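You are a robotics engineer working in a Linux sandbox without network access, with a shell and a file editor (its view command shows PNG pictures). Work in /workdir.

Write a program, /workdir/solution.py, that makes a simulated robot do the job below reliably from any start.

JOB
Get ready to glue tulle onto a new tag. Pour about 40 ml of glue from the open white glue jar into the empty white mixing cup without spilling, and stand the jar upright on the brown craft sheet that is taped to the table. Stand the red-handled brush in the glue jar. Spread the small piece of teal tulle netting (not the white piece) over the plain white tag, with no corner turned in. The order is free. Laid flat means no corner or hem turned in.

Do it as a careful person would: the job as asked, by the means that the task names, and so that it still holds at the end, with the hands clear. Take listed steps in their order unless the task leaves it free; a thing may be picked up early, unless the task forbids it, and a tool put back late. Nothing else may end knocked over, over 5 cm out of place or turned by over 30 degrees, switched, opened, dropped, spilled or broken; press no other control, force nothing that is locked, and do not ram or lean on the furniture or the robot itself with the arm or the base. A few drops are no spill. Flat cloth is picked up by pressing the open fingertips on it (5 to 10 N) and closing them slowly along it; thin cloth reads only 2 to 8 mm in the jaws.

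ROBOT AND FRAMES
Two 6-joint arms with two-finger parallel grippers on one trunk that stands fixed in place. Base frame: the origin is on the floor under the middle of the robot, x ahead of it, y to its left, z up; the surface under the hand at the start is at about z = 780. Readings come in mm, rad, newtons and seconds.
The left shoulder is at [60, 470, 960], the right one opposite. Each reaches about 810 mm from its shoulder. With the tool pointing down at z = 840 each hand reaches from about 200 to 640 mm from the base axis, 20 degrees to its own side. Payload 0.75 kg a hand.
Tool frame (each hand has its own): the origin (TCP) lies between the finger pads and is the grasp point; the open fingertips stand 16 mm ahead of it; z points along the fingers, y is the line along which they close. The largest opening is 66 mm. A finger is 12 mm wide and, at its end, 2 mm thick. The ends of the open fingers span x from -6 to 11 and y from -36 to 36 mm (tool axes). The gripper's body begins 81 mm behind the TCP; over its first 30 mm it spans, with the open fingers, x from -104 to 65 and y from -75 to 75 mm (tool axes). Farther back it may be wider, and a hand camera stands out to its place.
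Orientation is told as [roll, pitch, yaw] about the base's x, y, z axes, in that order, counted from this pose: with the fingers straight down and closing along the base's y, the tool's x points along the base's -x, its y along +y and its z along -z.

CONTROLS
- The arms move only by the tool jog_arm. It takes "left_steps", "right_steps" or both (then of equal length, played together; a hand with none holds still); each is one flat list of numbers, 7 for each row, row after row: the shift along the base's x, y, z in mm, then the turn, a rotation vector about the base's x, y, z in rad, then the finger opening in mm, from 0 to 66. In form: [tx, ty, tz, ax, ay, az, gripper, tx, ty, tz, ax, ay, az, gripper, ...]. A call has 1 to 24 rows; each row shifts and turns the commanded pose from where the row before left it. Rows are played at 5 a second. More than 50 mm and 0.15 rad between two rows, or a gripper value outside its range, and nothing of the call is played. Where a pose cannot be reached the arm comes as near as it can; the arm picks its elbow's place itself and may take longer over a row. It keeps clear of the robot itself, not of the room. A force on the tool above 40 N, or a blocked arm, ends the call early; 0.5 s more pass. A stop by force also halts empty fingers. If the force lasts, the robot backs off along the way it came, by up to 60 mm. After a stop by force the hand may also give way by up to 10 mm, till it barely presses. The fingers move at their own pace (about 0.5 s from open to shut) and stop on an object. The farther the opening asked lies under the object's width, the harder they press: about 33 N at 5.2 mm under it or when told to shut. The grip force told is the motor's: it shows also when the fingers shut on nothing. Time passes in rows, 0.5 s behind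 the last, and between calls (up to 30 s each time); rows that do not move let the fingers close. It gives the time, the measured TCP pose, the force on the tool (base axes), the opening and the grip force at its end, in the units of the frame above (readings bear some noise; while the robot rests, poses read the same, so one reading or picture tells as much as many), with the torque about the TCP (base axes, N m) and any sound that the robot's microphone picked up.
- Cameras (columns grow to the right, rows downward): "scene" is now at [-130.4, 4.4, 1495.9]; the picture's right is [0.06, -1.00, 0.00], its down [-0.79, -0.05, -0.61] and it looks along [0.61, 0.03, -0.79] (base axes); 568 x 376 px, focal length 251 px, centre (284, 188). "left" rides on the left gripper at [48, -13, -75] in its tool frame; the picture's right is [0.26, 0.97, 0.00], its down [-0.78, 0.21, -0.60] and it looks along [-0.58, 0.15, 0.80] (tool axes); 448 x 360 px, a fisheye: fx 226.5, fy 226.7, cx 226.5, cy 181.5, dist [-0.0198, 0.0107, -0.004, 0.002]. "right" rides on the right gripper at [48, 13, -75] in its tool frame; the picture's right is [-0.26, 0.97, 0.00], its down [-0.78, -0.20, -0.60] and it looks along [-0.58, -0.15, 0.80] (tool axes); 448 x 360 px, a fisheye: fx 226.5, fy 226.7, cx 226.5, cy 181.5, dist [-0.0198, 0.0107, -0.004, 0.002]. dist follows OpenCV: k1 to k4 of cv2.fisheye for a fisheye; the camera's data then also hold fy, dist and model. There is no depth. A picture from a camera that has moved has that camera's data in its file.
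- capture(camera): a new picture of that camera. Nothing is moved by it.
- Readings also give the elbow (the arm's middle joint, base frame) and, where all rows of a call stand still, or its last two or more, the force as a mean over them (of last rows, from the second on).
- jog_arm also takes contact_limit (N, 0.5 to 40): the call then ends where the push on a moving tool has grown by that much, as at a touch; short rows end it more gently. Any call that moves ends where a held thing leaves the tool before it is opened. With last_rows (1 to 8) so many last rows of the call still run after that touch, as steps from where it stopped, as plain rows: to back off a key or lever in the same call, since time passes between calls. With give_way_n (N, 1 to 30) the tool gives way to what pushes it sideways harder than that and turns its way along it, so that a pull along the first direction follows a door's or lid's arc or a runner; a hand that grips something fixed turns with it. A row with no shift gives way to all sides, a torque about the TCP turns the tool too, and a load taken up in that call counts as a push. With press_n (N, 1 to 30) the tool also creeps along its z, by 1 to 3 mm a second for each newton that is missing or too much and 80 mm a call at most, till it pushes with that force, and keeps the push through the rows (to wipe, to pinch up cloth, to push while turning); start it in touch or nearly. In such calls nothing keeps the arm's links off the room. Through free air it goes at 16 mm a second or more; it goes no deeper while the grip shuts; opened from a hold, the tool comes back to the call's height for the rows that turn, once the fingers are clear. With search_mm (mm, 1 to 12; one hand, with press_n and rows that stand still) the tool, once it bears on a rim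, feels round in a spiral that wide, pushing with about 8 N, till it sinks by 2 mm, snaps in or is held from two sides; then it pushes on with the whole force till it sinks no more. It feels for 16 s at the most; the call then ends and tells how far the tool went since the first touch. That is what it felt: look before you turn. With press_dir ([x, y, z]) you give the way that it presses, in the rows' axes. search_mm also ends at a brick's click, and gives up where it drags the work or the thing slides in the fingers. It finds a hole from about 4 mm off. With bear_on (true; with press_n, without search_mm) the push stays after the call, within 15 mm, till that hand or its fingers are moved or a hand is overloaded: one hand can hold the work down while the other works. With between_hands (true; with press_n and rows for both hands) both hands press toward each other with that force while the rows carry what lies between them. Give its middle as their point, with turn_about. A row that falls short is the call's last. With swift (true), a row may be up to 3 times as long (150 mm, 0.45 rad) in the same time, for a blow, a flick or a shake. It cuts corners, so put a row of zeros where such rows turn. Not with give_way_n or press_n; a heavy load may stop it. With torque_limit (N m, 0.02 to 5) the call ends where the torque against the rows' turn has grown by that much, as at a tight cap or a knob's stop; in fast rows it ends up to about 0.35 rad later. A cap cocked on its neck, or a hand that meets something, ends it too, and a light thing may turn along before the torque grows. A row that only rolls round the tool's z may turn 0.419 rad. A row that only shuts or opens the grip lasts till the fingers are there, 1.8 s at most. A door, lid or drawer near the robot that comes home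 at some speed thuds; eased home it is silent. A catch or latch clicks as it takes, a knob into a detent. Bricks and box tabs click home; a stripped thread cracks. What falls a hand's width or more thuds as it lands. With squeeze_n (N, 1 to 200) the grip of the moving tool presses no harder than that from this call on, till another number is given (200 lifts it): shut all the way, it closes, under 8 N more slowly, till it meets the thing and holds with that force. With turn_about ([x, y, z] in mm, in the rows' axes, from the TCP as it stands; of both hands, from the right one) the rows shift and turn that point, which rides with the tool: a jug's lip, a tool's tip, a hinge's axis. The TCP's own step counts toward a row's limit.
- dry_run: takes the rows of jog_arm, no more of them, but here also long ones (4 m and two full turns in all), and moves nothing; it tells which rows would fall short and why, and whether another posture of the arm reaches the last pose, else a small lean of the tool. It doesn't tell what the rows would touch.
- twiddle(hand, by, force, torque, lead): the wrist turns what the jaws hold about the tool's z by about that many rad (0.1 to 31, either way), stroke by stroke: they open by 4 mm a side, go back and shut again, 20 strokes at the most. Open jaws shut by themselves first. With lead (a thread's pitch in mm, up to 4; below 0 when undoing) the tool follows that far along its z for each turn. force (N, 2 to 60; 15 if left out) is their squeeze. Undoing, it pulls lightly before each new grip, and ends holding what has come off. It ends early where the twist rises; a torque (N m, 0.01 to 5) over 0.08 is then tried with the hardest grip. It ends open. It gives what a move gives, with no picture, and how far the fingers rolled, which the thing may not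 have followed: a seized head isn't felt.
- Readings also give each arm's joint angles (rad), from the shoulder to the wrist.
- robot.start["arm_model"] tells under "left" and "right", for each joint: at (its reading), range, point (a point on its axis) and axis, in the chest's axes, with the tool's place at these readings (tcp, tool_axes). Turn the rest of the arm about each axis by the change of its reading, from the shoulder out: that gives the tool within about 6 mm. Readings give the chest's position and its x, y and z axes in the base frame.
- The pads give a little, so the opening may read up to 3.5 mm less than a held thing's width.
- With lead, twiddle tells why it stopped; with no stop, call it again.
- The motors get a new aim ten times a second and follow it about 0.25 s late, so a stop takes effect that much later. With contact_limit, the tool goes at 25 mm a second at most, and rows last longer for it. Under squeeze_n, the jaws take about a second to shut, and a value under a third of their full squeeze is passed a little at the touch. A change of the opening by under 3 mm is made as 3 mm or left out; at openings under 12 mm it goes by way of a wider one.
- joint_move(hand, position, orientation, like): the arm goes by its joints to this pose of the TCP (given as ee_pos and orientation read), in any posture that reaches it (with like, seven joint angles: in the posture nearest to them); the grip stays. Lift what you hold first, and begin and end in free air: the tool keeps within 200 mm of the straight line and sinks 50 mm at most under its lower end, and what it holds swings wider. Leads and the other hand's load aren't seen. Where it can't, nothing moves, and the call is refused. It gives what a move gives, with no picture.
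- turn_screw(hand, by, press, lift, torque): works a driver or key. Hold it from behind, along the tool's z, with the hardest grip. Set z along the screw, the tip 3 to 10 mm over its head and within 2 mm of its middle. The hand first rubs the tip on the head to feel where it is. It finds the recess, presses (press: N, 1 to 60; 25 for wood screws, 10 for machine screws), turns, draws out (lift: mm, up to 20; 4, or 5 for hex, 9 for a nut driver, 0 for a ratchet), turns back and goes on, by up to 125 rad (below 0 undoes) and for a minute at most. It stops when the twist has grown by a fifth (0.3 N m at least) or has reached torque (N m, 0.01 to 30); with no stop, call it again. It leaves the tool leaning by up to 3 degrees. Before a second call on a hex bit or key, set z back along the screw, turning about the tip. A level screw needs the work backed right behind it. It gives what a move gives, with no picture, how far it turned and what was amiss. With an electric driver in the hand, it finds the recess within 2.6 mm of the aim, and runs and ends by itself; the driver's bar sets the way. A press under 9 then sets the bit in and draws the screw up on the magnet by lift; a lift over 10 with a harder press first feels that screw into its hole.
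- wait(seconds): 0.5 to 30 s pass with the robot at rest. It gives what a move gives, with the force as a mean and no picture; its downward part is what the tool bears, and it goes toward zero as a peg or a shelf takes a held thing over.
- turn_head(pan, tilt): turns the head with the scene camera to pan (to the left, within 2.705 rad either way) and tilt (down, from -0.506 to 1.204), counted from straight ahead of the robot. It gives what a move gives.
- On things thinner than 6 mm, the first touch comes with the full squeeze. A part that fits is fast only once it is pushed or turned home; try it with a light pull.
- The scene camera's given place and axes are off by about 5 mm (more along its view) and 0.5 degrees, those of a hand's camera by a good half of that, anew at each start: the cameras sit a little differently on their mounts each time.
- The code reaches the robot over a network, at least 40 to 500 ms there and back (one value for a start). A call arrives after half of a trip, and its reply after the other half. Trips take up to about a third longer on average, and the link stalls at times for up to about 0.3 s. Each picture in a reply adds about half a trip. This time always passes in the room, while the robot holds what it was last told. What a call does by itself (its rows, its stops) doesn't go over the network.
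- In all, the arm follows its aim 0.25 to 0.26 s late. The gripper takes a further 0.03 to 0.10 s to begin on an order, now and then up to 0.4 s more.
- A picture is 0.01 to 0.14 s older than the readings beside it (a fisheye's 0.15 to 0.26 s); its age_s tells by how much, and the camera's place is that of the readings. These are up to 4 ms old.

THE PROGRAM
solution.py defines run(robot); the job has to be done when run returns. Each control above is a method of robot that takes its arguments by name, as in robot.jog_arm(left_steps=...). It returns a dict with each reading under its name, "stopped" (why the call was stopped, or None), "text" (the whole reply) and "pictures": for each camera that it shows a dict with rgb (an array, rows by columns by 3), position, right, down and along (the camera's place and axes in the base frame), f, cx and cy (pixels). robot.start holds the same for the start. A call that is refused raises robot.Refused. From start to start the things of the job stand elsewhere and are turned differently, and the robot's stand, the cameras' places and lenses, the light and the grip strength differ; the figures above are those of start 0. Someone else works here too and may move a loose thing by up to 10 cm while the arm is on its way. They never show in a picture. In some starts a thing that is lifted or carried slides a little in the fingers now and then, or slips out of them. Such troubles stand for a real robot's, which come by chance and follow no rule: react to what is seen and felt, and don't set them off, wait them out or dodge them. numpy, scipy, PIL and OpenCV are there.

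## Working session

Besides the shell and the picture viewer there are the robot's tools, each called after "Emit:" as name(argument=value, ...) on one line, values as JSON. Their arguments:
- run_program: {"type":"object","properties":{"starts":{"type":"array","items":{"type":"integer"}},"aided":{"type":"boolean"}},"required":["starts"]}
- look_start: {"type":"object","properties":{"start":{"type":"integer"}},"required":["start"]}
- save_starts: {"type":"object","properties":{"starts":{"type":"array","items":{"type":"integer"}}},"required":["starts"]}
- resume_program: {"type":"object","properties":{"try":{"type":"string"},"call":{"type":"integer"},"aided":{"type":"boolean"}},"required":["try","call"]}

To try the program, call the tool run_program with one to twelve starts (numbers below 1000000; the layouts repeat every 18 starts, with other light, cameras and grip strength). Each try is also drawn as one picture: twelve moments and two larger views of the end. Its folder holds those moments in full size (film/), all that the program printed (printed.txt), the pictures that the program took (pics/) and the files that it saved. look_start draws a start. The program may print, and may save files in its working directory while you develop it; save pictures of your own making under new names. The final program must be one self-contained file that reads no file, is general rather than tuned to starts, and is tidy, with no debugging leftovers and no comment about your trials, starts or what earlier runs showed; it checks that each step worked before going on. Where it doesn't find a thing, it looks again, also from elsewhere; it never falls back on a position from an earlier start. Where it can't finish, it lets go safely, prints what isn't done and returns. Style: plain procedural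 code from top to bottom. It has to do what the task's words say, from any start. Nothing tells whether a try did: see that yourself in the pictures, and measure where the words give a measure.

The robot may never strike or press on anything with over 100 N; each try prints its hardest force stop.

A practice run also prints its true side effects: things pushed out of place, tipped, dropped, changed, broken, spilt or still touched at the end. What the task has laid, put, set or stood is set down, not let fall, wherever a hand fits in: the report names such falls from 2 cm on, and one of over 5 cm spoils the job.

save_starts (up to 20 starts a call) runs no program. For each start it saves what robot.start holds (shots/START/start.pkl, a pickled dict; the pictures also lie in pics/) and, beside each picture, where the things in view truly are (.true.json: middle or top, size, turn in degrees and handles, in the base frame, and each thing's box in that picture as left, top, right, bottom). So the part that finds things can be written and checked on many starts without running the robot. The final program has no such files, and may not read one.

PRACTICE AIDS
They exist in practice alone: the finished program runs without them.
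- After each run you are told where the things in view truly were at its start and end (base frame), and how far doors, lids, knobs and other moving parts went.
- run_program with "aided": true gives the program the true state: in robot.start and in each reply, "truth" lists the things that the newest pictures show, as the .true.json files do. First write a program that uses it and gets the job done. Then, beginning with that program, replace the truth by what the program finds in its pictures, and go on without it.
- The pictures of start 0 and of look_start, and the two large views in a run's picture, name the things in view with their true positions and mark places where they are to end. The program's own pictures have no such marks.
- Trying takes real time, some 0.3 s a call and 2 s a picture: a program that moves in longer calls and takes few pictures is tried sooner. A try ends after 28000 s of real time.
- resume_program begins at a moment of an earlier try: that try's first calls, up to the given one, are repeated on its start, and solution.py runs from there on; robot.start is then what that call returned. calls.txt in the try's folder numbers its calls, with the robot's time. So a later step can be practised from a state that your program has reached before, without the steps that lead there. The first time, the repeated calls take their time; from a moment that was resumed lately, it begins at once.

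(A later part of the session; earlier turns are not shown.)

View /workdir/runs/029_start112/film.png

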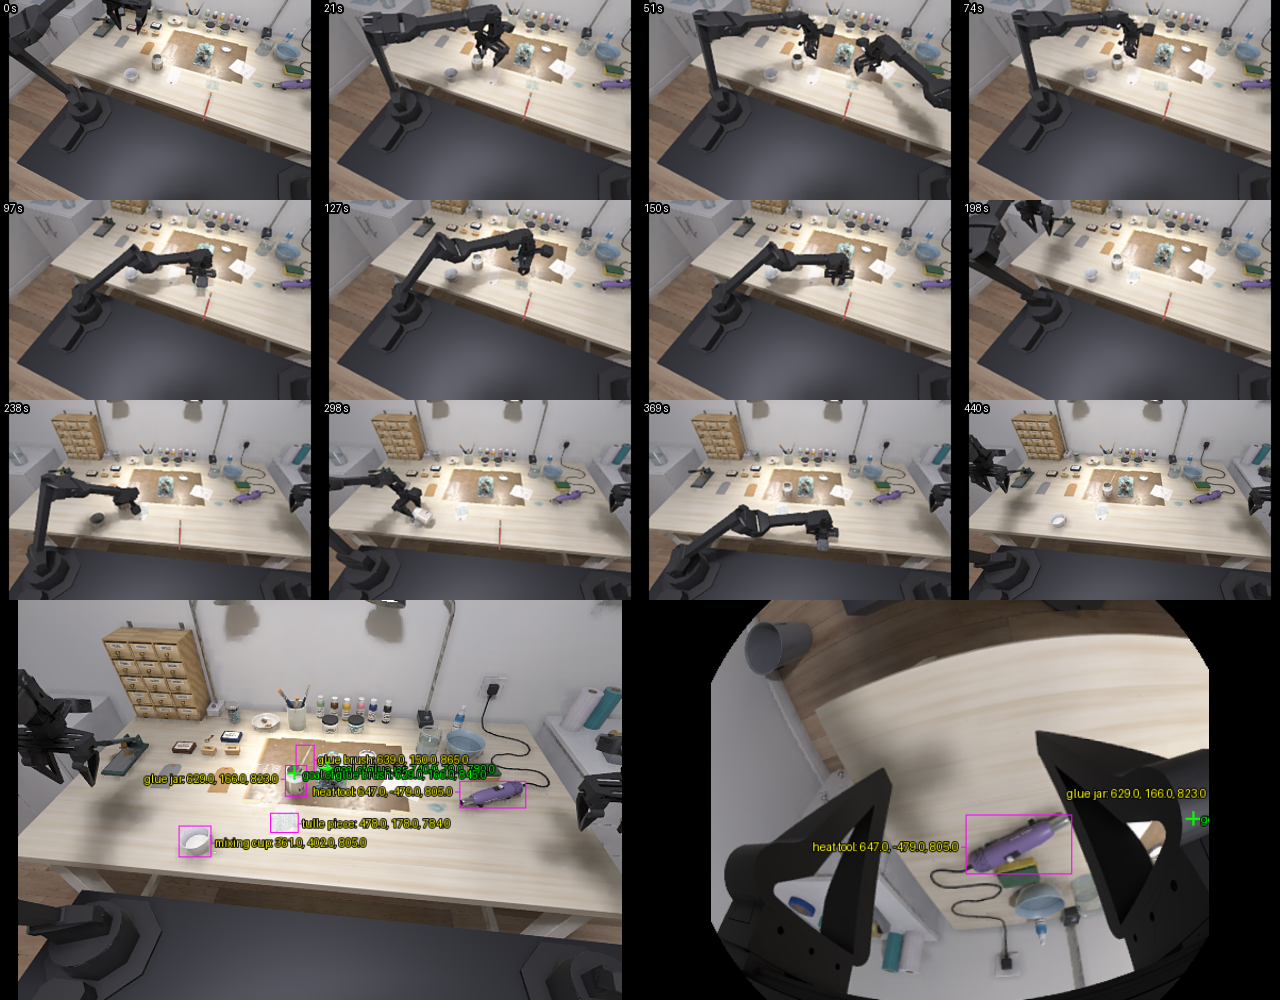

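```bash
cd /workdir && cat solution.py | sed -n 520,960p
```

```text
def blueness(shades):
    """Blue over red, without the black robot and the teal things."""
    return np.where((shades[..., GREY] > -1.25) & ~(smooth(shades[..., TEAL], 2) > 0.05), shades[..., BLUE], np.nan)


def round_things(picture, near, search, other):
    """Up to two round things that aren't known to be the `other` one, each measured both as the cup and as the jar."""
    shades = against_table(picture, near)
    rim_plane, mouth_plane = (np.r_[near[:2], TABLE + height] for height in (CUP_HEIGHT, JAR_HEIGHT))
    grey = np.where(smooth(shades[..., TEAL], 4) > 0.05, np.nan, shades[..., GREY])
    blue = np.where(picture['rgb'].max(2) > 252, 0.0, blueness(shades))
    mouth_rings = [(grey, MOUTH_RADIUS, 0.03), (-np.clip(blue, -0.1, 0.15), 31.0, 0.01)]
    rim_rings = [(-np.clip(blue, -0.03, 0.3), CUP_RADIUS, 0.01)]
    rings, guess = (rim_rings, rim_plane) if other == 'jar' else (mouth_rings, mouth_plane)
    taken = [STATE['seen'][other]['at']] if other in STATE['seen'] else []

    def allowed(points):
        free = [np.linalg.norm(points - on_plane(picture, at, guess), axis=2) > 45 for at in taken]
        return on_workplace(points) & (np.linalg.norm(points - SHOULDER['left'], axis=2) < 710) & np.all(free, 0)

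    for _ in range(2):
        middle, outline = fit_rings(picture, rings, guess, search, allowed=allowed, spread=0.1)
        taken.append(middle)
        rim, clear = fit_rim(picture, on_plane(picture, middle, rim_plane), 9)
        mouth = on_plane(picture, middle, mouth_plane)
        mouth, share = fit_rings(picture, mouth_rings[:1], mouth, 15 if other == 'jar' else 5, spread=0.1)
        inner, lip = np.nan_to_num(sample(picture, circles(mouth, [18, 25.5]), shades[..., GREY])).T
        if outline > 0.28:
            yield dict(rim=rim, clear=clear, mouth=mouth, share=share, dark=np.median(lip) - np.percentile(inner, 25))


def find_cup(picture, near, search):
    """The middle of the cup's rim: a clean round edge that is bluer inside, with no dark mouth within it."""
    for thing in round_things(picture, near, search, 'jar'):
        misfit = abs(thing['rim'][2] - TABLE - CUP_HEIGHT - 4)
        score = thing['clear'] - 0.6 * max(0, thing['dark'] - 0.4) - 0.01 * max(0, misfit - 14)
        if score > 0.36:
            return dict(at=thing['rim'], score=score)
    return None


def find_jar(picture, near, search):
    """The middle of the jar's mouth: a pale ring that is much darker inside."""
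    for thing in round_things(picture, near, search, 'cup'):
        score = thing['share'] + 0.5 * (min(thing['dark'], 1.0) - thing['clear'])
        if thing['share'] > 0.45 and score > 0.58 and thing['mouth'][2] > TABLE + JAR_HEIGHT - 15:
            return dict(at=thing['mouth'], score=score)
    return None


def measure_glue(picture, rim):
    """Millilitres in the cup, from the size of the pool, whose edge climbs the cup's flaring wall."""
    _, radius, _ = fit_edge(picture, rim - 34 * UP, 29.5, 2.0, 5.0, pool_edge)
    levels = np.arange(0, CUP_DEPTH, 0.25)
    radii, height = CUP_FLOOR + CUP_FLARE * levels, (picture['position'] - rim)[2]
    volumes = np.pi * levels * (CUP_FLOOR ** 2 + CUP_FLOOR * radii + radii ** 2) / 3000
    return np.interp(radius / (height + 34), radii / (height + CUP_DEPTH - levels), volumes)


# ---------------------------------------------------------------- finding the flat things

TAG_OUTLINE = np.array([[-66, -33], [50, -33], [66, -19], [66, 19], [50, 33], [-66, 33], [-66, -33]], float)
TAG_RING = 55.0
HANDLE_LENGTH, HEAD_LENGTH = 135.0, 50.0
SHEET_SIZE = np.array([340.0, 520.0])


def tag_contrast(picture, image, ring, angles, scales, gap):
    """How much higher an image is just inside the outlines of tags in these poses than just outside."""
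    sides = [(a, b, int(np.linalg.norm(b - a) / 5)) for a, b in zip(TAG_OUTLINE[:-1], TAG_OUTLINE[1:])]
    edge = np.vstack([np.linspace(a, b, n + 2)[1:-1] for a, b, n in sides]) - [TAG_RING, 0]
    outward = np.vstack([np.tile(unit(b - a)[::-1] * [1, -1], (n, 1)) for a, b, n in sides])
    along = np.stack([np.cos(angles), np.sin(angles), 0 * angles], -1)[:, None] * np.reshape(scales, (-1, 1, 1))
    across = np.cross(UP, along)
    inner, outer = (sample(picture, np.reshape(ring, (-1, 1, 3)) + p[:, :1] * along + p[:, 1:] * across, image)
                    for p in (edge - gap * outward, edge + gap * outward))
    return np.nan_to_num(np.tanh((inner - outer) / 0.06)).mean(1)


def find_tag(picture, near, search):
    """The white tag, by its brown ring and its outline: its middle and the direction of its length."""
    shades = against_table(picture, near)
    blue = np.where(shades[..., GREY] > -1.0, blueness(shades), np.nan)
    points = grid(np.r_[near[:2], TABLE + 1], search + 70, 1.5)
    flat = sample(picture, points, blue)
    spot = np.nan_to_num(smooth(flat, 7) - smooth(flat, 2.5)) * on_workplace(points)
    peaks = np.argwhere((spot == cv2.dilate(spot, disc(10))) & (spot > 0.04))
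    angles, best = np.radians(np.arange(0, 360, 4.0)), None
    for row, column in sorted(peaks, key=lambda p: -spot[tuple(p)])[:25]:
        scores = tag_contrast(picture, blue, points[row, column], angles, 1.0, 5.0)
        if best is None or scores.max() > best[0]:
            best = scores.max(), np.r_[points[row, column], angles[scores.argmax()], 1.0]
    if best is None or best[0] < 0.3:
        return None
    fit = best[1]
    for gap, size in ((4, 2), (3, 1.5), (2, 1), (1.5, 0.6), (1.5, 0.3), (1.5, 0.15)):
        trials = fit + size * np.array(list(product((-1, 0, 1), repeat=5))) * [1, 1, 0, 0.012, 0.014]
        scores = tag_contrast(picture, blue, trials[:, :3], trials[:, 3], trials[:, 4], gap)
        fit = trials[scores.argmax()]
    middle = rescaled(picture, fit[:3] - TAG_RING * fit[4] * heading(fit[3]), fit[4])
    lighter = tag_contrast(picture, shades[..., GREY], fit[:3], fit[3:4], fit[4], 8.0)[0]
    ring = np.median(sample(picture, circles(fit[:3], [4, 5, 6]), shades[..., GREEN]))
    clear_outline = scores.max() > 0.55 and lighter > -0.1
    if middle[0] < 600 and (clear_outline or scores.max() > 0.28 and lighter > 0.1 and ring < -0.04):
        return dict(at=middle, angle=fit[3], score=scores.max())
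    return None


def find_tulle(picture, near, search):
    """The teal tulle: its middle, its area and, for each side, the outward direction and the side's middle."""
    def solid(mask):
        closed = cv2.morphologyEx(mask.astype(np.uint8), cv2.MORPH_CLOSE, disc(3))
        return cv2.morphologyEx(closed, cv2.MORPH_OPEN, disc(5))

    shades = against_table(picture, near)
    clear = cv2.erode((shades[..., GREY] > -0.9).astype(np.uint8), disc(2)) > 0
    points = grid(np.r_[near[:2], TABLE + 2], search + 60, 1.0)
    flat = smooth(sample(picture, points, np.where(clear, shades[..., TEAL], np.nan)), 2.0)
    for rough in patches(solid(flat > 0.011) & on_workplace(points), 2400):
        strength = np.nanpercentile(flat[rough], 60)
        part = max(patches(solid(rough & (flat > 0.42 * strength)), 1), key=np.sum, default=rough)
        whole = np.isfinite(flat[cv2.dilate(part.astype(np.uint8), disc(5)) > part]).mean()
        middle, size, angle = cv2.minAreaRect(points[part][:, :2].astype(np.float32))
        small_piece = part.sum() > 2400 and max(size) < 100
        if strength > 0.018 and whole > 0.75 and small_piece and middle[0] < 630 and middle[1] > -280:
            break
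    else:
        return None
    middle, sides = np.r_[middle, TABLE + 2], []
    for quarter in range(4):
        outward = heading(np.radians(angle) + quarter * np.pi / 2)
        offsets = points[part] - middle
        depth = (offsets @ outward)[np.abs(offsets @ np.cross(UP, outward)) < 15]
        sides.append((outward, middle + outward * (np.percentile(depth, 97) + 1.5 if len(depth) else 0)))
    return dict(at=middle, area=float(part.sum()), sides=sides, score=whole * min(1.0, part.sum() / 4500) + strength)


def red_line(picture, points):
    """The points of a grid that show the brush's red handle and the direction of their line, or None."""
    flat = sample(picture, points) - np.nanmedian(picture['shades'], (0, 1)) * [0, 1, 1, 0]
    red = (flat[..., GREEN] < -0.52) & (flat[..., BLUE] - flat[..., GREEN] > -0.35)
    for part in patches(cv2.morphologyEx(red.astype(np.uint8), cv2.MORPH_CLOSE, disc(2)), 150):
        middle = points[part].mean(0)
        _, spread, axes = np.linalg.svd(points[part] - middle, full_matrices=False)
        if spread[0] > 4 * spread[1]:
            cells = points[red][(np.abs((points[red] - middle) @ axes[:2].T) < [115, 7]).all(1)]
            return cells, np.linalg.svd(cells - cells.mean(0), full_matrices=False)[2][0]
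    return None


def find_brush(picture, near, search):
    """The lying brush: the middle of its handle and the direction toward its bristles."""
    handle = red_line(picture, grid(np.r_[near[:2], TABLE + 5], search + 90, 1.0))
    if handle is None:
        return None
    cells, along = handle
    first, last = np.percentile((cells - cells.mean(0)) @ along, [0.2, 99.8])
    if not 0.85 < (last - first) / HANDLE_LENGTH < 1.15:
        return None
    middle = rescaled(picture, cells.mean(0) + along * (first + last) / 2, (last - first + 1) / HANDLE_LENGTH)
    return dict(at=middle, along=along * -np.sign(first + last), score=1.0)


def find_sheet(picture):
    """The middle of the craft sheet: a rectangle of its size that is redder than the table round it."""
    points = grid(np.array([650.0, 50.0, TABLE]), 600, 4.0)
    flat = sample(picture, points, against_table(picture, np.array([420.0, 100.0])))
    pale = smooth(flat[..., GREEN] + 0.1 * flat[..., GREY], 1.5)
    cells, sides = (SHEET_SIZE[::-1] / 4).astype(int), []
    for axis, way in product((0, 1), (1, -1)):
        step = np.tanh(np.nan_to_num(np.gradient(pale, axis=axis)) * way / 0.01)
        edge = uniform_filter(step, np.where([axis, 1 - axis], cells, 1))
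        sides.append(np.roll(maximum_filter1d(edge, 5, axis), -way * (cells[axis] // 2), axis))
    brown = (flat[..., GREEN] < -0.04) & (flat[..., GREY] > -0.9)
    score = smooth(uniform_filter(brown.astype(float), cells, mode='constant') * np.mean(sides, 0), 1.5)
    return points.reshape(-1, 3)[score.argmax()] if score.max() > 0.15 else None


def on_sheet(points, margin):
    return (np.abs(points - STATE['sheet'])[..., :2] < SHEET_SIZE / 2 - margin).all(-1)


def find_bare_spot(picture, near, search):
    """A place for the jar on the sheet, in easy reach and smooth all over a disc wider than its foot."""
    points = grid(np.r_[near[:2], TABLE], search + 55, 1.5)
    flat = sample(picture, points, against_table(picture, near))
    grey = np.where(flat[..., GREY] > -1.1, flat[..., GREY], np.nan)
    texture = np.sqrt(smooth((smooth(grey, 0.7) - smooth(grey, 2.5)) ** 2, 3))
    foot = disc(38) / disc(38).sum()
    clutter = cv2.filter2D(np.nan_to_num(np.minimum(texture, 0.04), nan=0.04), -1, foot)
    distance = np.linalg.norm((points - SHOULDER['left'])[..., :2], axis=2)
    fits = on_sheet(points, 63) & (clutter < 0.012) & (distance < 690)
    cost = np.where(fits, clutter + distance / 50000, np.inf)
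    place = np.unravel_index(cost.argmin(), cost.shape)
    return dict(at=points[place], score=-cost[place]) if fits.any() else None


# ---------------------------------------------------------------- looking for things

FINDERS = {'jar': find_jar, 'cup': find_cup, 'tag': find_tag, 'tulle': find_tulle, 'brush': find_brush,
           'bare spot': find_bare_spot}
SURVEY = [np.array([x, y, TABLE])
          for x, y in ((360, 400), (470, 380), (470, 170), (350, 150), (410, -100), (300, -100))]
SWEEP = [np.array([x, y, TABLE]) for x, y in product((330, 490), (480, 330, 180, 30, -120))]


def sighting(hand, target, distance, axes, aside=12.0):
    """The pose with these axes in which the camera sees a target `aside` degrees off the fingers' line."""
    return target - distance * (axes @ ry(-np.radians(aside)))[:, 2] - axes @ CAMERA_PLACE[hand], axes


def look_at(robot, hand, target, distance, azimuth=None):
    """A picture of a place from above, leaning no more than reach needs."""
    outward = bearing(hand, target)
    upright = attitude(outward if azimuth is None else azimuth, 0)
    leans = np.radians(np.arange(0, 55, 3))
    views = [sighting(hand, target, distance, tipped(outward, lean) @ upright) for lean in leans]
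    view = next((view for view in views if in_reach(hand, *view, 585)), views[-1])
    travel(robot, hand, *pulled_in(hand, *view), floor=min(SAFE_HEIGHT, max(view[0][2], 900.0)))
    return look(robot, hand)


def notice(name, picture, near, search):
    """Look for a thing in a picture and keep what is found."""
    found = FINDERS[name](picture, near, search)
    if found:
        STATE['seen'][name] = found
    return found


def survey(robot):
    """Look over the whole workplace and keep the clearest sight of each thing."""
    pictures, shifts = [], []
    for place in SURVEY:
        pictures.append(look_at(robot, 'left', place, 330, 0.5 * bearing('left', place)))
        shifts.append(fit_mount(pictures[-1]))
    STATE['mount']['left'] = np.median([shift for shift, _ in sorted(shifts, key=lambda shift: -shift[1])[:3]], 0)
    for name in ('jar', 'cup', 'tag', 'tulle', 'brush'):
        finds = [found for picture, place in zip(pictures, SURVEY) if (found := FINDERS[name](picture, place, 230))]
        if finds:
            STATE['seen'][name] = max(finds, key=lambda found: found['score'])


def locate(robot, name, hand='left', azimuth=None, distance=215):
    """A close sight of a thing: where it was last seen, else round that place, else anywhere on the workplace."""
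    last = STATE['seen'][name]['at'] if name in STATE['seen'] else SURVEY[0]
    places = [(last, distance)] + [(last + 70 * heading(a), 300) for a in np.radians([180, 0, 90, 270])]
    places += [(place, 260) for place in sorted(SWEEP, key=lambda place: apart(place, last))]
    for place, far in places:
        found = notice(name, look_at(robot, hand, place, far, azimuth), place, 150 if far == distance else 190)
        if found and (far > distance or apart(found['at'], place) > 45):
            found = notice(name, look_at(robot, hand, found['at'], distance, azimuth), found['at'], 60)
        if found:
            return found
    raise Unfinished(f'the {name} was not found')


def locate_sheet(robot):
    """Find the craft sheet with the head's camera, both arms out of its view."""
    for hand in SHOULDER:
        park(robot, hand)
    for pan, tilt in product((0.1, 0.3, -0.1), (0.8, 0.65)):
        STATE['reply'] = robot.turn_head(pan=pan, tilt=tilt)
        middle = find_sheet(look(robot, 'scene'))
        if middle is not None:
            STATE['sheet'] = middle
            STATE['seen']['bare spot'] = dict(at=middle - 150 * heading(bearing('left', middle)))
            return
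    raise Unfinished('the craft sheet was not found')
# ---------------------------------------------------------------- the tulle

ON_CLOTH, BESIDE_CLOTH, CLOTH_WIDTH = 10.5, 7.5, 0.35
HOVER, DRAG_HEIGHT = 105.0, 25.0
PINCH_TO_MIDDLE, PINCH_TO_SWIVEL = 29.0, 45.0
TULLE_AREA, HEM_TO_MIDDLE = 5200.0, 37.0
PINCH_TILTS = np.radians([0.0, 2.5, -2.0, 4.0])


def tips_at(point, axes):
    """The TCP that puts the lowest corner of the fingertips on a point."""
    return point - axes @ FINGERTIPS + UP * 5 * abs(axes[2, 0])


def lean_of(axes):
    return np.degrees(np.arccos(min(1.0, -axes[2, 2])))


def leaned_out(hand, point, axes):
    """Tool axes, leaned outward no more than the fingertips need to reach a point, and that lean in degrees."""
    for lean in range(45):
        leaned = tipped(bearing(hand, point), np.radians(lean)) @ axes
        if in_reach(hand, tips_at(point, leaned), leaned):
            return leaned, lean
    return leaned, np.inf


def pinch_axes(outward, hem):
    """The most upright tool axes that close across a hem with both fingertips on the table; None out of reach."""
    for lean, way in product(np.radians(np.arange(0, 41, 2)), (1, -1)):
        axes = attitude(angle_of(outward) + way * np.pi / 2, lean)
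        low = tips_at(hem, axes)
        if in_reach('left', low, axes, 585) and in_reach('left', low - HOVER * axes[:, 2], axes, 598):
            return axes
    return None


def drag_path(hem, outward, axes, middle, facing):
    """Cost and poses for drawing the pinched cloth low over the table till it lies on `middle`, its hem `facing` ahead.

    The hand turns as the trailing cloth does, so that the cloth is neither twisted nor pushed.
    """
    end = np.r_[(middle + PINCH_TO_MIDDLE * facing)[:2], hem[2]]
    shares = np.linspace(0, 1, 4 + int(apart(hem, end) / 7))[:, None]
    bend = end - 0.4 * apart(hem, end) * facing
    points = (1 - shares) ** 2 * hem + 2 * shares * (1 - shares) * bend + shares ** 2 * end
    yaws, pushed = [angle_of(outward)], 0.0
    for step in np.diff(points, axis=0):
        ahead, aside, _ = rz(-yaws[-1]) @ step
        pushed += max(0.0, -ahead)
        yaws.append(yaws[-1] + aside / PINCH_TO_SWIVEL)
    forced = angle_of(rz(-yaws[-1]) @ facing)
    poses, leans = [], []
    for point, yaw in zip(points, yaws + forced * shares[:, 0] ** 2):
        raised = point + UP * min(DRAG_HEIGHT, 16 + 0.3 * apart(point, end))
        leaned, lean = leaned_out('left', raised, rz(yaw - yaws[0]) @ axes)
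        poses.append((tips_at(raised, leaned), leaned))
        leans.append(lean)
    gap = min(clearance(position - 8 * UP, leaned) for position, leaned in poses)
    turned = np.degrees(np.abs(np.diff(yaws)).sum())
    return 2 * pushed + np.degrees(abs(forced)) + 0.4 * turned + 0.5 * max(leans) + 5 * max(0, 15 - gap), poses


def plan_drag(tulle, tag):
    """Cost, side to pinch, tool axes and final facing of the easiest drag onto the tag, by a hem on the hand's side."""
    plans = [(np.inf, None, None, None)]
    for outward, hem in tulle['sides']:
        axes = pinch_axes(outward, hem)
        if axes is not None:
            cramped = max(0, 12 - clearance(tips_at(hem, axes), axes))
            awkward = 5 * cramped + 0.5 * lean_of(axes) + 50 * (1 - outward[1])
            for quarter, slant in product(range(4), (0, -15, 15)):
                facing = heading(tag['angle'] + np.radians(90 * quarter + slant))
                cost = drag_path(hem, outward, axes, tag['at'], facing)[0] + awkward + 0.6 * abs(slant)
                plans.append((cost, (outward, hem), axes, facing))
    return min(plans, key=lambda plan: plan[0])


def plan_slide(tulle, tag, brush):
    """The shift that brings the tulle well into the left hand's reach, or as near as the tag and the brush allow."""
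    outline = np.linspace(TAG_OUTLINE[:-1], TAG_OUTLINE[1:], 15).reshape(-1, 2)
    obstacles = [(tag['at'] + outline @ rz(tag['angle']).T[:2], 21.0),
                 (brush['at'] + np.outer(np.linspace(-70, 120, 20), brush['along']), 9.0)]
    square = np.array([outward for outward, _ in tulle['sides']]).T

    def gaps(shift):
        return np.array([((points - tulle['at'] - shift) @ square).max(1).min() - HEM_TO_MIDDLE - margin
                         for points, margin in obstacles])

    def effort(shift):
        return max(apart(tulle['at'] + shift, SHOULDER['left']), 615) + 0.2 * np.linalg.norm(shift)

    shifts = [np.zeros(3)]
    for angle in np.radians(np.arange(75, 181, 15)):
        for length in range(20, 240, 5):
            if (gaps(length * heading(angle)) < np.minimum(gaps(0), 0)).any():
                break
            shifts.append(length * heading(angle))
    return min(shifts, key=effort)


def slide_tulle(robot, shift):
    """Slide the tulle over the table under the shut fingertips of the right hand."""
    move(robot, 'left', *pulled_in('left', pose('left')[0] + [0, 200, 60], pose('left')[1]))
    start = locate(robot, 'tulle', 'right')['at']
    axes, _ = leaned_out('right', start + shift + 50 * UP, attitude(bearing('right', start + shift), 0))
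    move(robot, 'right', tips_at(start, axes) - HOVER * axes[:, 2], axes)
    found = notice('tulle', look(robot, 'right'), start, 40)
    if found:
        STATE['grip']['right'] = 0.0
        low = tips_at(np.r_[found['at'][:2], TABLE + 1] + 12 * unit(shift), axes)
        move(robot, 'right', low + 22 * UP, axes, within=3)
        touch_down(robot, 'right', low, axes, 2)
        count = int(np.linalg.norm(shift) / 7)
        jog(robot, 'right', [np.r_[shift / count, 0, 0, 0]] * count)
        rise(robot, 'right')
        found['at'] = found['at'] + shift
    park(robot, 'right')


def hem_offset(picture, hem, outward):
    """How far outward of `hem` the tulle's side runs in a picture from just above it."""
    shades = against_table(picture, hem)
    clear = cv2.erode((shades[..., GREY] > -1.0).astype(np.uint8), disc(3)) > 0
    points = grid(hem, 28, 0.5, outward, np.cross(UP, outward))
    flat = sample(picture, points, np.where(clear, shades[..., TEAL], np.nan))
    flat = smooth(flat, 2)
    flat = np.minimum(flat, np.median(np.r_[flat[:, :45][np.isfinite(flat[:, :45])], 0.0]))
    counts, sums = np.isfinite(flat).sum(0), np.nansum(flat, 0)
    means = np.convolve(sums, np.ones(24), 'valid') / np.maximum(np.convolve(counts, np.ones(24), 'valid'), 1)
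    steps = means[2:64] - means[26:88]
    return steps.argmax() * 0.5 - 15.25 if steps.max() > 0.012 else None


def hover_over_hem(robot, tulle, side, axes):
    """Look at the chosen hem from above it; returns its outward direction, its middle and the tool axes for it."""
    STATE['grip']['left'] = ON_CLOTH + BESIDE_CLOTH
    travel(robot, 'left', tips_at(side[1], axes) - HOVER * axes[:, 2], axes, floor=900.0)
    nearer = notice('tulle', look(robot, 'left'), tulle['at'], 40)
    if nearer and apart(nearer['at'], tulle['at']) > 25:
        raise Unfinished('the tulle was no longer in its place')
    outward, hem = max(nearer['sides'], key=lambda other: other[0] @ side[0]) if nearer else side
    better = pinch_axes(outward, hem)
    if better is not None and better[:, 1] @ axes[:, 1] > 0.9:
        axes = better
    return outward, np.r_[hem[:2], TABLE + 1], axes


def pinch_hem(robot, outward, hem, axes):
    """Pinch up a hem with one finger on the cloth and one beside it; returns where the hand found the hem.

    The fingertips may not be as level as they read, so after each miss the next pinch is tilted a little.
    """
    axes = turn(np.cross(UP, outward) * PINCH_TILTS[STATE['misses'] % len(PINCH_TILTS)]) @ axes
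    straddle = tips_at(-outward * (ON_CLOTH - BESIDE_CLOTH) / 2, axes)
    for _ in range(3):
        move(robot, 'left', hem + straddle + 22 * UP, axes, step=15, within=2)
        offset = hem_offset(look(robot, 'left'), hem, outward)
        if offset is None:
            raise Unfinished('the tulle was no longer in its place')
        hem = hem + offset * outward
        if abs(offset) < 5:
            break
    aim = hem + straddle - 1.5 * heading(bearing('left', hem))
    for attempt in range(3):
        touch_down(robot, 'left', aim, axes, 2)
        hem[2] = (pose('left')[0] - straddle)[2]
        hem = hem + (hem_offset(look(robot, 'left'), hem, outward) or 0.0) * outward
        miss = pose('left')[0] - straddle - hem
        if attempt == 2 or -2.0 < miss @ outward < 2.5:
            break
        aim = hem + straddle - 0.7 * (pose('left')[0] - aim) * [1, 1, 0]
```

```bash
cd /workdir && cat solution.py | sed -n 960,1387p
```

```text
        aim = hem + straddle - 0.7 * (pose('left')[0] - aim) * [1, 1, 0]
        rise(robot, 'left', 35)
        move(robot, 'left', aim + 15 * UP, axes, within=2)
    width = STATE['grip']['left']
    work_fingers(robot, 'left', [width] * 3 + [*np.repeat(np.arange(width - 4, 2, -4), 2), 0, 0, 0], 3)
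    STATE['misses'] += opening('left') < CLOTH_WIDTH
    hold('left', 'tulle', CLOTH_WIDTH)
    return hem


def lies_over(tulle, tag):
    along, across = rz(-tag['angle'])[:2] @ (tulle['at'] - tag['at'])
    return abs(along) < 28 and abs(across) < 15


def check_tulle(robot):
    """See that the tulle lies open over the tag; glare may hide part of it from one side, so look from up to three."""
    STATE['grip']['left'] = 66.0
    place, placed = STATE['seen']['tag']['at'], False
    for azimuth in (None, np.radians(110), np.radians(40)):
        picture = look_at(robot, 'left', place, 185, azimuth)
        tag, tulle = (notice(name, picture, place, 40) for name in ('tag', 'tulle'))
        if tag and tulle and lies_over(tulle, tag):
            placed = True
            if tulle['area'] > 0.8 * TULLE_AREA:
                return
    if not placed:
        raise Unfinished("the tulle doesn't lie over the tag")
    print("Not done: the tulle lies on the tag, but it isn't fully open.")


def drag_tulle(robot, tulle, tag):
    """Pinch the tulle by a hem, draw it onto the tag and let go just above the tag."""
    cost, side, axes, facing = plan_drag(tulle, tag)
    awkward = side is None or lean_of(axes) > 19 or cost > 70
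    if awkward and (shift := plan_slide(tulle, tag, STATE['seen'].get('brush') or locate_brush(robot, 'left'))).any():
        slide_tulle(robot, shift)
        tulle = locate(robot, 'tulle', azimuth=np.radians(-80))
        cost, side, axes, facing = plan_drag(tulle, tag)
    if side is None:
        raise Unfinished('the tulle is out of reach')
    outward, hem, axes = hover_over_hem(robot, tulle, side, axes)
    sight_error = tulle['at'] - (pinch_hem(robot, outward, hem, axes) - HEM_TO_MIDDLE * outward)
    aim = tag['at'] - np.clip(0.8 * sight_error, -15, 15)
    _, poses = drag_path(pose('left')[0] - tips_at(np.zeros(3), axes), outward, axes, aim, facing)
    move(robot, 'left', *poses[0], step=6)
    for first in range(1, len(poses), 10):
        follow(robot, 'left', poses[first:first + 10])
    position, axes = poses[-1]
    move(robot, 'left', position - 8 * UP + 2 * facing, axes, step=3, within=2)
    release(robot, 'left', [6, 12, 18, 24, 24])
    move(robot, 'left', pose('left')[0] + 50 * UP, axes, step=6)
    STATE['seen']['tulle']['at'] = tag['at'].copy()


def spread_tulle(robot):
    STATE['grip']['left'] = 66.0
    tag = locate(robot, 'tag', distance=190)
    tulle = locate(robot, 'tulle', azimuth=np.radians(-80))
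    if not lies_over(tulle, tag):
        drag_tulle(robot, tulle, tag)
    check_tulle(robot)


# ---------------------------------------------------------------- the jar

JAR_GRASP = attitude(0, np.radians(45), np.pi)
LIP = np.array([25.0, 0.0, 0.0])
GLUE, ENOUGH_GLUE, ML_PER_DEGREE, MEASURING_TILT = 40.0, 36.5, 5.0, 45.0
TILTS, LIP_BEHIND, LIP_ABOVE = (0, 15, 30, 45, 60, 75, 90), (80, 56, 28, 2, 0, 0, 0), (69, 71, 70, 64, 47, 33, 24)


def sight_crust(picture, guess, search):
    """The middle of the jar's mouth from close by, or None."""
    grey = picture['shades'][..., GREY]
    middle, share = fit_rings(picture, [(grey, MOUTH_RADIUS, 0.03)], guess, search, spread=0.2)
    middle, clear = fit_crust(picture, on_plane(picture, middle, guess))
    return middle if share > 0.35 and clear > 0.17 else None


def grasp_jar(robot, mouth, side):
    """Take the jar by its neck, from above and aslant, so that the camera looks into its mouth.

    The fingers point to the left of the arm's line for a `side` of 1, to its right for -1.
    """
    plans = []
    for off in (70, 55, 85, 40, 100, 25, 10, -40, -70):
        azimuth = bearing('left', mouth) + side * np.radians(off)
        axes = rz(azimuth) @ JAR_GRASP
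        if in_reach('left', mouth, axes, 585) and in_reach('left', mouth + 75 * UP, axes):
            plans.append((len(plans) + 3 * max(0, 20 - clearance(mouth - 5 * UP, axes, ['cup'])), azimuth, axes))
    if not plans:
        raise Unfinished('the jar is out of reach')
    _, azimuth, axes = min(plans, key=lambda plan: plan[0])
    offset = -1.5 * heading(azimuth) - 4.5 * UP
    travel(robot, 'left', mouth + offset + 75 * UP, axes)
    for height, search in ((30, 30), (0, 10), (0, 7)):
        mouth = sight_crust(look(robot, 'left'), mouth, search)
        if mouth is None:
            raise Unfinished('the jar was no longer in its place')
        if height or np.linalg.norm(pose('left')[0] - mouth - offset) > 2:
            move(robot, 'left', mouth + offset + height * UP, axes, step=8, within=1.5)
    work_fingers(robot, 'left', [61, 56, 0, 0, 0])
    hold('left', 'jar', 48.0)
    STATE['seen']['jar']['at'] = mouth
    STATE['mouth'] = pose('left')[1].T @ (mouth - pose('left')[0])


def jar_has_slid(picture):
    """See where the jar's mouth now sits in the fingers, and tell whether too little of the neck is left in them."""
    position, axes = pose('left')
    middle, clear = fit_crust(picture, position + axes @ STATE['mouth'], axes @ JAR_GRASP.T @ UP, 8.0)
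    if clear > 0.15:
        STATE['mouth'] = axes.T @ (middle - position)
    ahead, _, above = JAR_GRASP @ STATE['mouth']
    return above < -3 or ahead > 11


def carry_jar(robot, position, axes):
    """Carry the upright jar straight to a pose, low over the table and higher where it passes the cup."""
    def lifted(place, tool):
        height = np.interp(apart(place, STATE['seen']['cup']['at']), [86, 102], [72, 35])
        return np.r_[place[:2], TABLE + JAR_HEIGHT + height - (tool @ STATE['mouth'])[2]], tool

    way = [pose('left')] + line(pose('left'), (position, axes), 8.0, 0.04)
    glide(robot, 'left', [lifted(*point) for point in way] + [(position, axes)], 16.0)


def pouring_pose(rim, azimuth, tilt):
    """The pose for a tilt (degrees): upright beside the cup at first, then with the lip low over the cup's middle."""
    jar = rz(azimuth) @ ry(np.radians(tilt))
    lip = rim + UP * np.interp(tilt, TILTS, LIP_ABOVE) - heading(azimuth) * np.interp(tilt, TILTS, LIP_BEHIND)
    return lip - jar @ LIP - jar @ JAR_GRASP @ STATE['mouth'], jar @ JAR_GRASP


def tilt_jar(robot, rim, azimuth, tilt, rest=0):
    """Tilt the jar on or back to an angle, and rest for some rows."""
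    tilts = np.linspace(STATE['tilt'], tilt, 2 + int(abs(tilt - STATE['tilt']) / 3.5))[1:]
    STATE['tilt'] = tilt
    follow(robot, 'left', [pouring_pose(rim, azimuth, angle) for angle in [*tilts] + [tilt] * rest])


def watch_cup(robot, rim, search):
    """A picture from the hand with the jar, and the middle of the cup's rim in it."""
    for _ in range(3):
        picture = look(robot, 'left', 2)
        if jar_has_slid(picture):
            raise Unfinished('the jar has slid in the fingers')
        seen, clear = fit_rim(picture, rim, search)
        if clear > 0.36:
            return picture, seen
    raise Unfinished('the cup was no longer in its place')


def pour_glue(robot, side):
    """Pour in portions, tilting a little farther each time and measuring the pool in between."""
    rim = STATE['seen']['cup']['at']
    azimuth, STATE['tilt'] = bearing('left', rim) + side * np.pi / 2, 0.0
    carry_jar(robot, *pouring_pose(rim, azimuth, 0))
    try:
        for tilt, search in ((0, 20), (22, 10), (MEASURING_TILT, 10)):
            tilt_jar(robot, rim, azimuth, tilt, 2)
            picture, seen = watch_cup(robot, rim, search)
            rim = on_plane(picture, seen, UP * np.clip(seen[2], TABLE + CUP_HEIGHT - 3, TABLE + CUP_HEIGHT + 8))
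        tilt = max(MEASURING_TILT, STATE['steepest'] - 5)
        while STATE['glue'] < ENOUGH_GLUE:
            tilt += min((GLUE - 2 - STATE['glue']) / ML_PER_DEGREE + 0.2, 6.0)
            if tilt > 100:
                raise Unfinished('the jar gave too little glue')
            STATE['steepest'] = tilt
            tilt_jar(robot, rim, azimuth, tilt, 12)
            tilt_jar(robot, rim, azimuth, MEASURING_TILT, 8)
            STATE['glue'] = np.median([measure_glue(*watch_cup(robot, rim, 8)) for _ in range(3)])
    finally:
        if 'left' in STATE['load']:
            tilt_jar(robot, rim, azimuth, 0)


def set_jar_down(robot, spot, axes):
    """Stand the held jar on a place and see that it stands there."""
    mouth = np.r_[spot[:2], TABLE + JAR_HEIGHT]
    carry_jar(robot, mouth + 30 * UP - axes @ STATE['mouth'], axes)
    jar_has_slid(look(robot, 'left', 1))
    touch_down(robot, 'left', mouth + 4 * UP - axes @ STATE['mouth'], axes, 4)
    ease_off(robot, 'left')
    release(robot, 'left', [57, 62, 66, 66])
    mouth = pose('left')[0] + axes @ STATE['mouth']
    rise(robot, 'left')
    found = sight_crust(look(robot, 'left'), mouth, 20)
    STATE['seen']['jar'] = dict(at=mouth if found is None else found, standing=found is not None)
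    if found is None:
        raise Unfinished("the jar doesn't stand where it was set down")


def pour_and_set_down(robot):
    """Take the jar, pour what the cup still lacks and stand the jar on the craft sheet."""
    if 'sheet' not in STATE:
        locate_sheet(robot)
    STATE['grip']['left'] = 66.0
    if STATE['glue'] >= ENOUGH_GLUE and on_sheet(locate(robot, 'jar')['at'], 40):
        return
    spot = locate(robot, 'bare spot', distance=280)['at']
    rim = locate(robot, 'cup')['at']
    mouth = np.r_[locate(robot, 'jar')['at'][:2], TABLE + JAR_HEIGHT]
    side = 1 if bearing('left', mouth) < bearing('left', rim) else -1
    grasp_jar(robot, mouth, side)
    if STATE['glue'] < ENOUGH_GLUE:
        pour_glue(robot, side)
        print(f"The cup holds about {STATE['glue']:.0f} ml of glue.")
    azimuths = bearing('left', spot) + side * np.radians([50, 40, 30, 20, 10])
    choices = [rz(azimuth) @ ry(-0.04) @ JAR_GRASP for azimuth in azimuths]
    above = np.r_[spot[:2], TABLE + JAR_HEIGHT + 70]
    set_jar_down(robot, spot, next((axes for axes in choices if in_reach('left', above, axes, 585)), choices[-1]))


# ---------------------------------------------------------------- the brush

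GRIP_TO_TIP, GRIP_TO_FERRULE = 128.0, 70.0
BRUSH_IN_HAND = np.array([4.0, 0.0, 11.0])


def plan_pick(hand, point, along):
    """Tool axes for taking the handle at a point, the bristles on the camera's side; None if it is too far."""
    for lean in np.radians(np.arange(0, 25, 2)):
        for way in (1, -1):
            axes = turn(way * lean * along) @ attitude(angle_of(-along), 0)
            if all(in_reach(hand, tips_at(point + up * UP, axes), axes) for up in (-5, 55)):
                return axes
    return None


def grip_point(brush):
    return np.r_[(brush['at'] + (HANDLE_LENGTH / 2 + HEAD_LENGTH - GRIP_TO_TIP) * brush['along'])[:2], TABLE]


def locate_brush(robot, hand):
    last = STATE['seen'].get('brush')
    across = angle_of(last['along']) + np.pi / 2 if last else np.pi / 2
    toward = bearing(hand, last['at']) if last else 0.0
    return locate(robot, 'brush', hand, across if np.cos(across - toward) > 0 else across + np.pi, 240)


def handle_under(picture, point, along):
    """The point of the handle next to the planned grip, in a picture from just above it."""
    handle = red_line(picture, grid(point + 5 * UP, 110, 0.7))
    if handle is not None:
        offsets, direction = handle[0] - point, handle[1]
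        aside = offsets.mean(0) - (offsets.mean(0) @ direction) * direction
        if abs(direction @ along) > 0.95 and abs(np.percentile(offsets @ along, 99.7) - GRIP_TO_FERRULE) < 22:
            return point + aside * [1, 1, 0]
    raise Unfinished('the brush was no longer in its place')


def pick_brush(robot, hand, brush):
    """Pinch the lying brush by its handle and lift it."""
    point, along = grip_point(brush), brush['along']
    axes = plan_pick(hand, point, along)
    if axes is None:
        raise Unfinished('the brush is out of reach')
    STATE['grip'][hand] = 32.0
    travel(robot, hand, tips_at(point + 55 * UP, axes), axes, floor=930.0)
    for _ in range(2):
        point = handle_under(look(robot, hand), point, along)
        move(robot, hand, tips_at(point + 24 * UP, axes), axes, step=12, within=2)
    STATE['grip'][hand] = 24.0
    touch_down(robot, hand, tips_at(point, axes), axes, 2)
    work_fingers(robot, hand, [18] * 3 + [13] * 4 + [0] * 3, 3)
    hold(hand, 'brush', 3.0)
    rise(robot, hand, 50)


def lay_brush_down(robot, hand, position, axes):
    """Set the held brush down in a pose in which it touches the table, and draw the hand back."""
    travel(robot, hand, position + 22 * UP, axes, step=20, floor=990.0)
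    touch_down(robot, hand, position, axes, 2)
    ease_off(robot, hand)
    release(robot, hand, [14, 26, 26])
    rise(robot, hand)


def pass_brush_nearer(robot):
    """The right hand lays the brush down within the left hand's reach."""
    park(robot, 'left')
    brush = locate_brush(robot, 'right')
    pick_brush(robot, 'right', brush)
    position, axes = STATE['load']['right']['taken']
    shift = np.array([0.0, max(-70 - position[1], 30), 0.0])
    lay_brush_down(robot, 'right', position + shift, axes)
    brush['at'] = brush['at'] + shift
    park(robot, 'right')


def watch_jar(robot, mouth, aside):
    """A picture from the right hand of the jar and what is above it, and the middle of the mouth as seen in it."""
    axes = attitude(bearing('right', mouth) + aside, np.radians(46))
    views = [sighting('right', mouth + 25 * UP, distance, axes) for distance in range(250, 480, 10)]
    travel(robot, 'right', *next((view for view in views if in_reach('right', *view)), views[-1]))
    picture = look(robot, 'right')
    middle, share = fit_rings(picture, [(picture['shades'][..., GREY], MOUTH_RADIUS, 0.03)], mouth, 110, spread=0.1)
    return picture, middle if share > 0.45 else None


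def brush_over(picture, mouth, down):
    """How the handle lies to the mouth in a picture, or None.

    Returns the normal of the plane through the camera and the handle, how far the mouth is off that plane,
    and how far along the brush the handle's lower end is from the mouth.
    """
    sight = unit(mouth - picture['position'])
    across = unit(np.cross(down, sight))
    handle = red_line(picture, grid(mouth - 90 * down, 130, 1.0, across, down)[:, 70:-70])
    if handle is None:
        return None
    cells, along = handle
    along = along * np.sign(along @ down)
    normal = unit(np.cross(along, cells.mean(0) - picture['position']))
    return normal, normal @ (mouth - picture['position']), -np.percentile((cells - mouth) @ along, 99.7), along


def insert_brush(robot):
    """Line the brush up with the jar's mouth under the right hand's eye, lower it to the bottom and let go."""
    mouth = np.r_[STATE['seen']['jar']['at'][:2], TABLE + JAR_HEIGHT + 5]
    azimuth = bearing('left', mouth) - np.radians(30)
    axes = attitude(azimuth, np.radians(72))
    down = axes[:, 0]
    position = mouth - (GRIP_TO_TIP + 30) * down - axes @ BRUSH_IN_HAND
    waiting = np.r_[(mouth - 130 * heading(bearing('left', mouth)))[:2], 1030.0], attitude(azimuth, 0.4)
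    travel(robot, 'left', *waiting, step=28, floor=990.0)
    move(robot, 'left', position + 20 * UP, axes)
    asides = [-0.26, 0.26]
    for _ in range(5):
        move(robot, 'left', position, axes, within=2)
        asides, sights = asides[::-1], []
        for aside in asides:
            picture, seen = watch_jar(robot, mouth, aside)
            sights.append(None if seen is None else brush_over(picture, seen, down))
        if None in sights:
            STATE['seen']['jar']['standing'] = False
            raise Unfinished("the brush wasn't seen over the jar")
        shift = np.linalg.solve([sights[0][0], sights[1][0], down], [sights[0][1], sights[1][1], 0.0])
        gap = np.mean([sight[2] for sight in sights]) - HEAD_LENGTH
        position = pose('left')[0] + shift
        if np.linalg.norm(shift) < 5:
            break
    else:
        raise Unfinished("the brush couldn't be lined up with the jar")
    STATE['seen']['brush']['over jar'] = True
    move(robot, 'left', position + (gap + 80) * down, axes, step=7, within=2.5)
    if (pose('left')[0] - position) @ down < gap + 45:
        move(robot, 'left', position, axes, step=10)
        raise Unfinished("the brush didn't go into the jar")
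    release(robot, 'left', [14, 22, 40, 40])
    move(robot, 'left', pose('left')[0] - 75 * axes[:, 2], axes, step=10)
    rise(robot, 'left', 50)
    move(robot, 'left', *waiting)


def brush_is_in_jar(robot):
    """Whether the handle, pink with glue by now, crosses the jar's mouth in one of a few views."""
    for aside in (0.0, 0.26, -0.26):
        picture, mouth = watch_jar(robot, STATE['seen']['jar']['at'], aside)
        if mouth is not None:
            points = grid(mouth, 30, 1.0)
            green = smooth(sample(picture, points)[..., GREEN], 2)[np.linalg.norm(points - mouth, axis=2) < 22]
            if np.nanmedian(green) - np.nanpercentile(green, 3) > 0.033:
                return True
    return False


def stand_brush(robot):
    STATE['grip']['left'] = 66.0
    if not STATE['seen'].get('jar', {}).get('standing'):
        locate(robot, 'jar')['standing'] = True
    if STATE['seen'].get('brush', {}).get('over jar') and brush_is_in_jar(robot):
        return
    park(robot, 'right')
    brush = locate_brush(robot, 'left')
    if plan_pick('left', grip_point(brush), brush['along']) is None:
        pass_brush_nearer(robot)
        brush = locate_brush(robot, 'left')
    pick_brush(robot, 'left', brush)
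    insert_brush(robot)
    if not brush_is_in_jar(robot):
        raise Unfinished("the brush doesn't stand in the jar")


# ---------------------------------------------------------------- the job

def let_go(robot):
    """Put back whatever the hands still hold and draw them clear of the things."""
    for hand in ('right', 'left'):
        load = STATE['load'].get(hand)
        if load and load['name'] == 'jar':
            set_jar_down(robot, STATE['seen']['jar']['at'], load['taken'][1])
        elif load and load['name'] == 'brush':
            lay_brush_down(robot, hand, *load['taken'])
        elif pose(hand)[0][2] < 900:
            release(robot, hand, [min(opening(hand) + 12, 66)] * 3)
            rise(robot, hand)
        if hand == 'right':
            park(robot, hand)


def clear_hands(robot):
    park(robot, 'left')


def carry_out(robot, step, attempts, text):
    """Do a step of the job. Where it goes wrong, let go and begin it again with a new look at the things."""
    for _ in range(attempts):
        try:
            let_go(robot)
            step(robot)
            return
        except (Unfinished, robot.Refused, ValueError) as trouble:
            reason = trouble
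    print(f'Not done: {text} ({reason}).')


def run(robot):
    STATE.clear()
    STATE.update(reply=robot.start, grip=dict(left=66.0, right=66.0), lag=dict(left=np.zeros(6), right=np.zeros(6)),
                 load={}, mount={}, seen={}, misses=0, glue=0.0, steepest=0.0)
    carry_out(robot, survey, 2, 'look over the table')
    carry_out(robot, spread_tulle, 7, 'spread the tulle over the tag')
    carry_out(robot, pour_and_set_down, 8, 'pour the glue and stand the jar on the sheet')
    carry_out(robot, stand_brush, 5, 'stand the brush in the jar')
    carry_out(robot, clear_hands, 3, 'take the hands away')
```

```bash
cd /workdir && ls runs/029_start112/pics/*.png | sed 's/.*\///' | tr '\n' ' '; cat tools/mont.py | head -40
```

```text
000_left.png 000_right.png 000_scene.png 003_left.png 005_left.png 006_left.png 008_left.png 009_left.png 011_left.png 013_left.png 014_left.png 016_left.png 018_left.png 019_left.png 020_left.png 023_left.png 026_left.png 029_left.png 030_left.png 031_left.png 034_left.png 038_right.png 040_right.png 054_left.png 056_left.png 057_left.png 060_left.png 061_left.png 062_left.png 069_left.png 070_left.png 071_left.png 076_left.png 077_left.png 078_left.png 086_left.png 087_left.png 088_left.png 091_left.png 092_left.png 093_left.png 096_left.png 097_left.png 098_left.png 104_left.png 105_left.png 106_left.png 110_left.png 123_left.png 124_left.png 125_left.png 129_left.png 130_left.png 131_left.png 138_scene.png 140_left.png 141_left.png 142_left.png 145_left.png 146_left.png 147_left.png 149_left.png 150_left.png 151_left.png 154_left.png 155_left.png 156_left.png 159_left.png 160_left.png 161_left.png 164_left.png 165_left.png 167_left.png 171_left.png 172_left.png 175_left.png 176_left.png 178_left.png 179_left.png 182_left.png 183_left.png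 185_left.png 186_left.png 187_left.png 190_left.png 191_left.png 192_left.png 193_left.png 194_left.png 195_left.png 199_left.png 200_left.png 201_left.png 202_left.png 203_left.png 204_left.png 208_left.png 209_left.png 210_left.png 211_left.png 215_left.png 216_left.png 217_left.png 218_left.png 219_left.png 220_left.png 224_left.png 231_left.png 232_left.png 233_left.png 236_left.png 238_left.png 240_left.png 258_right.png 260_right.png 264_right.png 266_right.png 275_right.png import sys, cv2, numpy as np, os
# usage: mont.py out cols scale files...
out, cols, sc = sys.argv[1], int(sys.argv[2]), float(sys.argv[3])
ims=[]
for f in sys.argv[4:]:
    im=cv2.imread(f); im=cv2.resize(im,None,fx=sc,fy=sc,interpolation=cv2.INTER_CUBIC if sc>=1 else cv2.INTER_AREA)
    cv2.putText(im,os.path.basename(f)[:-4],(3,14),0,0.5,(0,0,255),1); ims.append(im)
h=max(i.shape[0] for i in ims); w=max(i.shape[1] for i in ims)
ims=[cv2.copyMakeBorder(i,0,h-i.shape[0],0,w-i.shape[1],0) for i in ims]
while len(ims)%cols: ims.append(np.zeros_like(ims[0]))
cv2.imwrite(out,np.vstack([np.hstack(ims[i:i+cols]) for i in range(0,len(ims),cols)]))
```

```bash
cd /workdir/runs/029_start112/pics && python3 /workdir/tools/mont.py /workdir/view/a.png 4 0.8 060_left.png 069_left.png 076_left.png 086_left.png 091_left.png 096_left.png 104_left.png 110_left.png 123_left.png 129_left.png 238_left.png 240_left.png
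```

```text
(no output)
```

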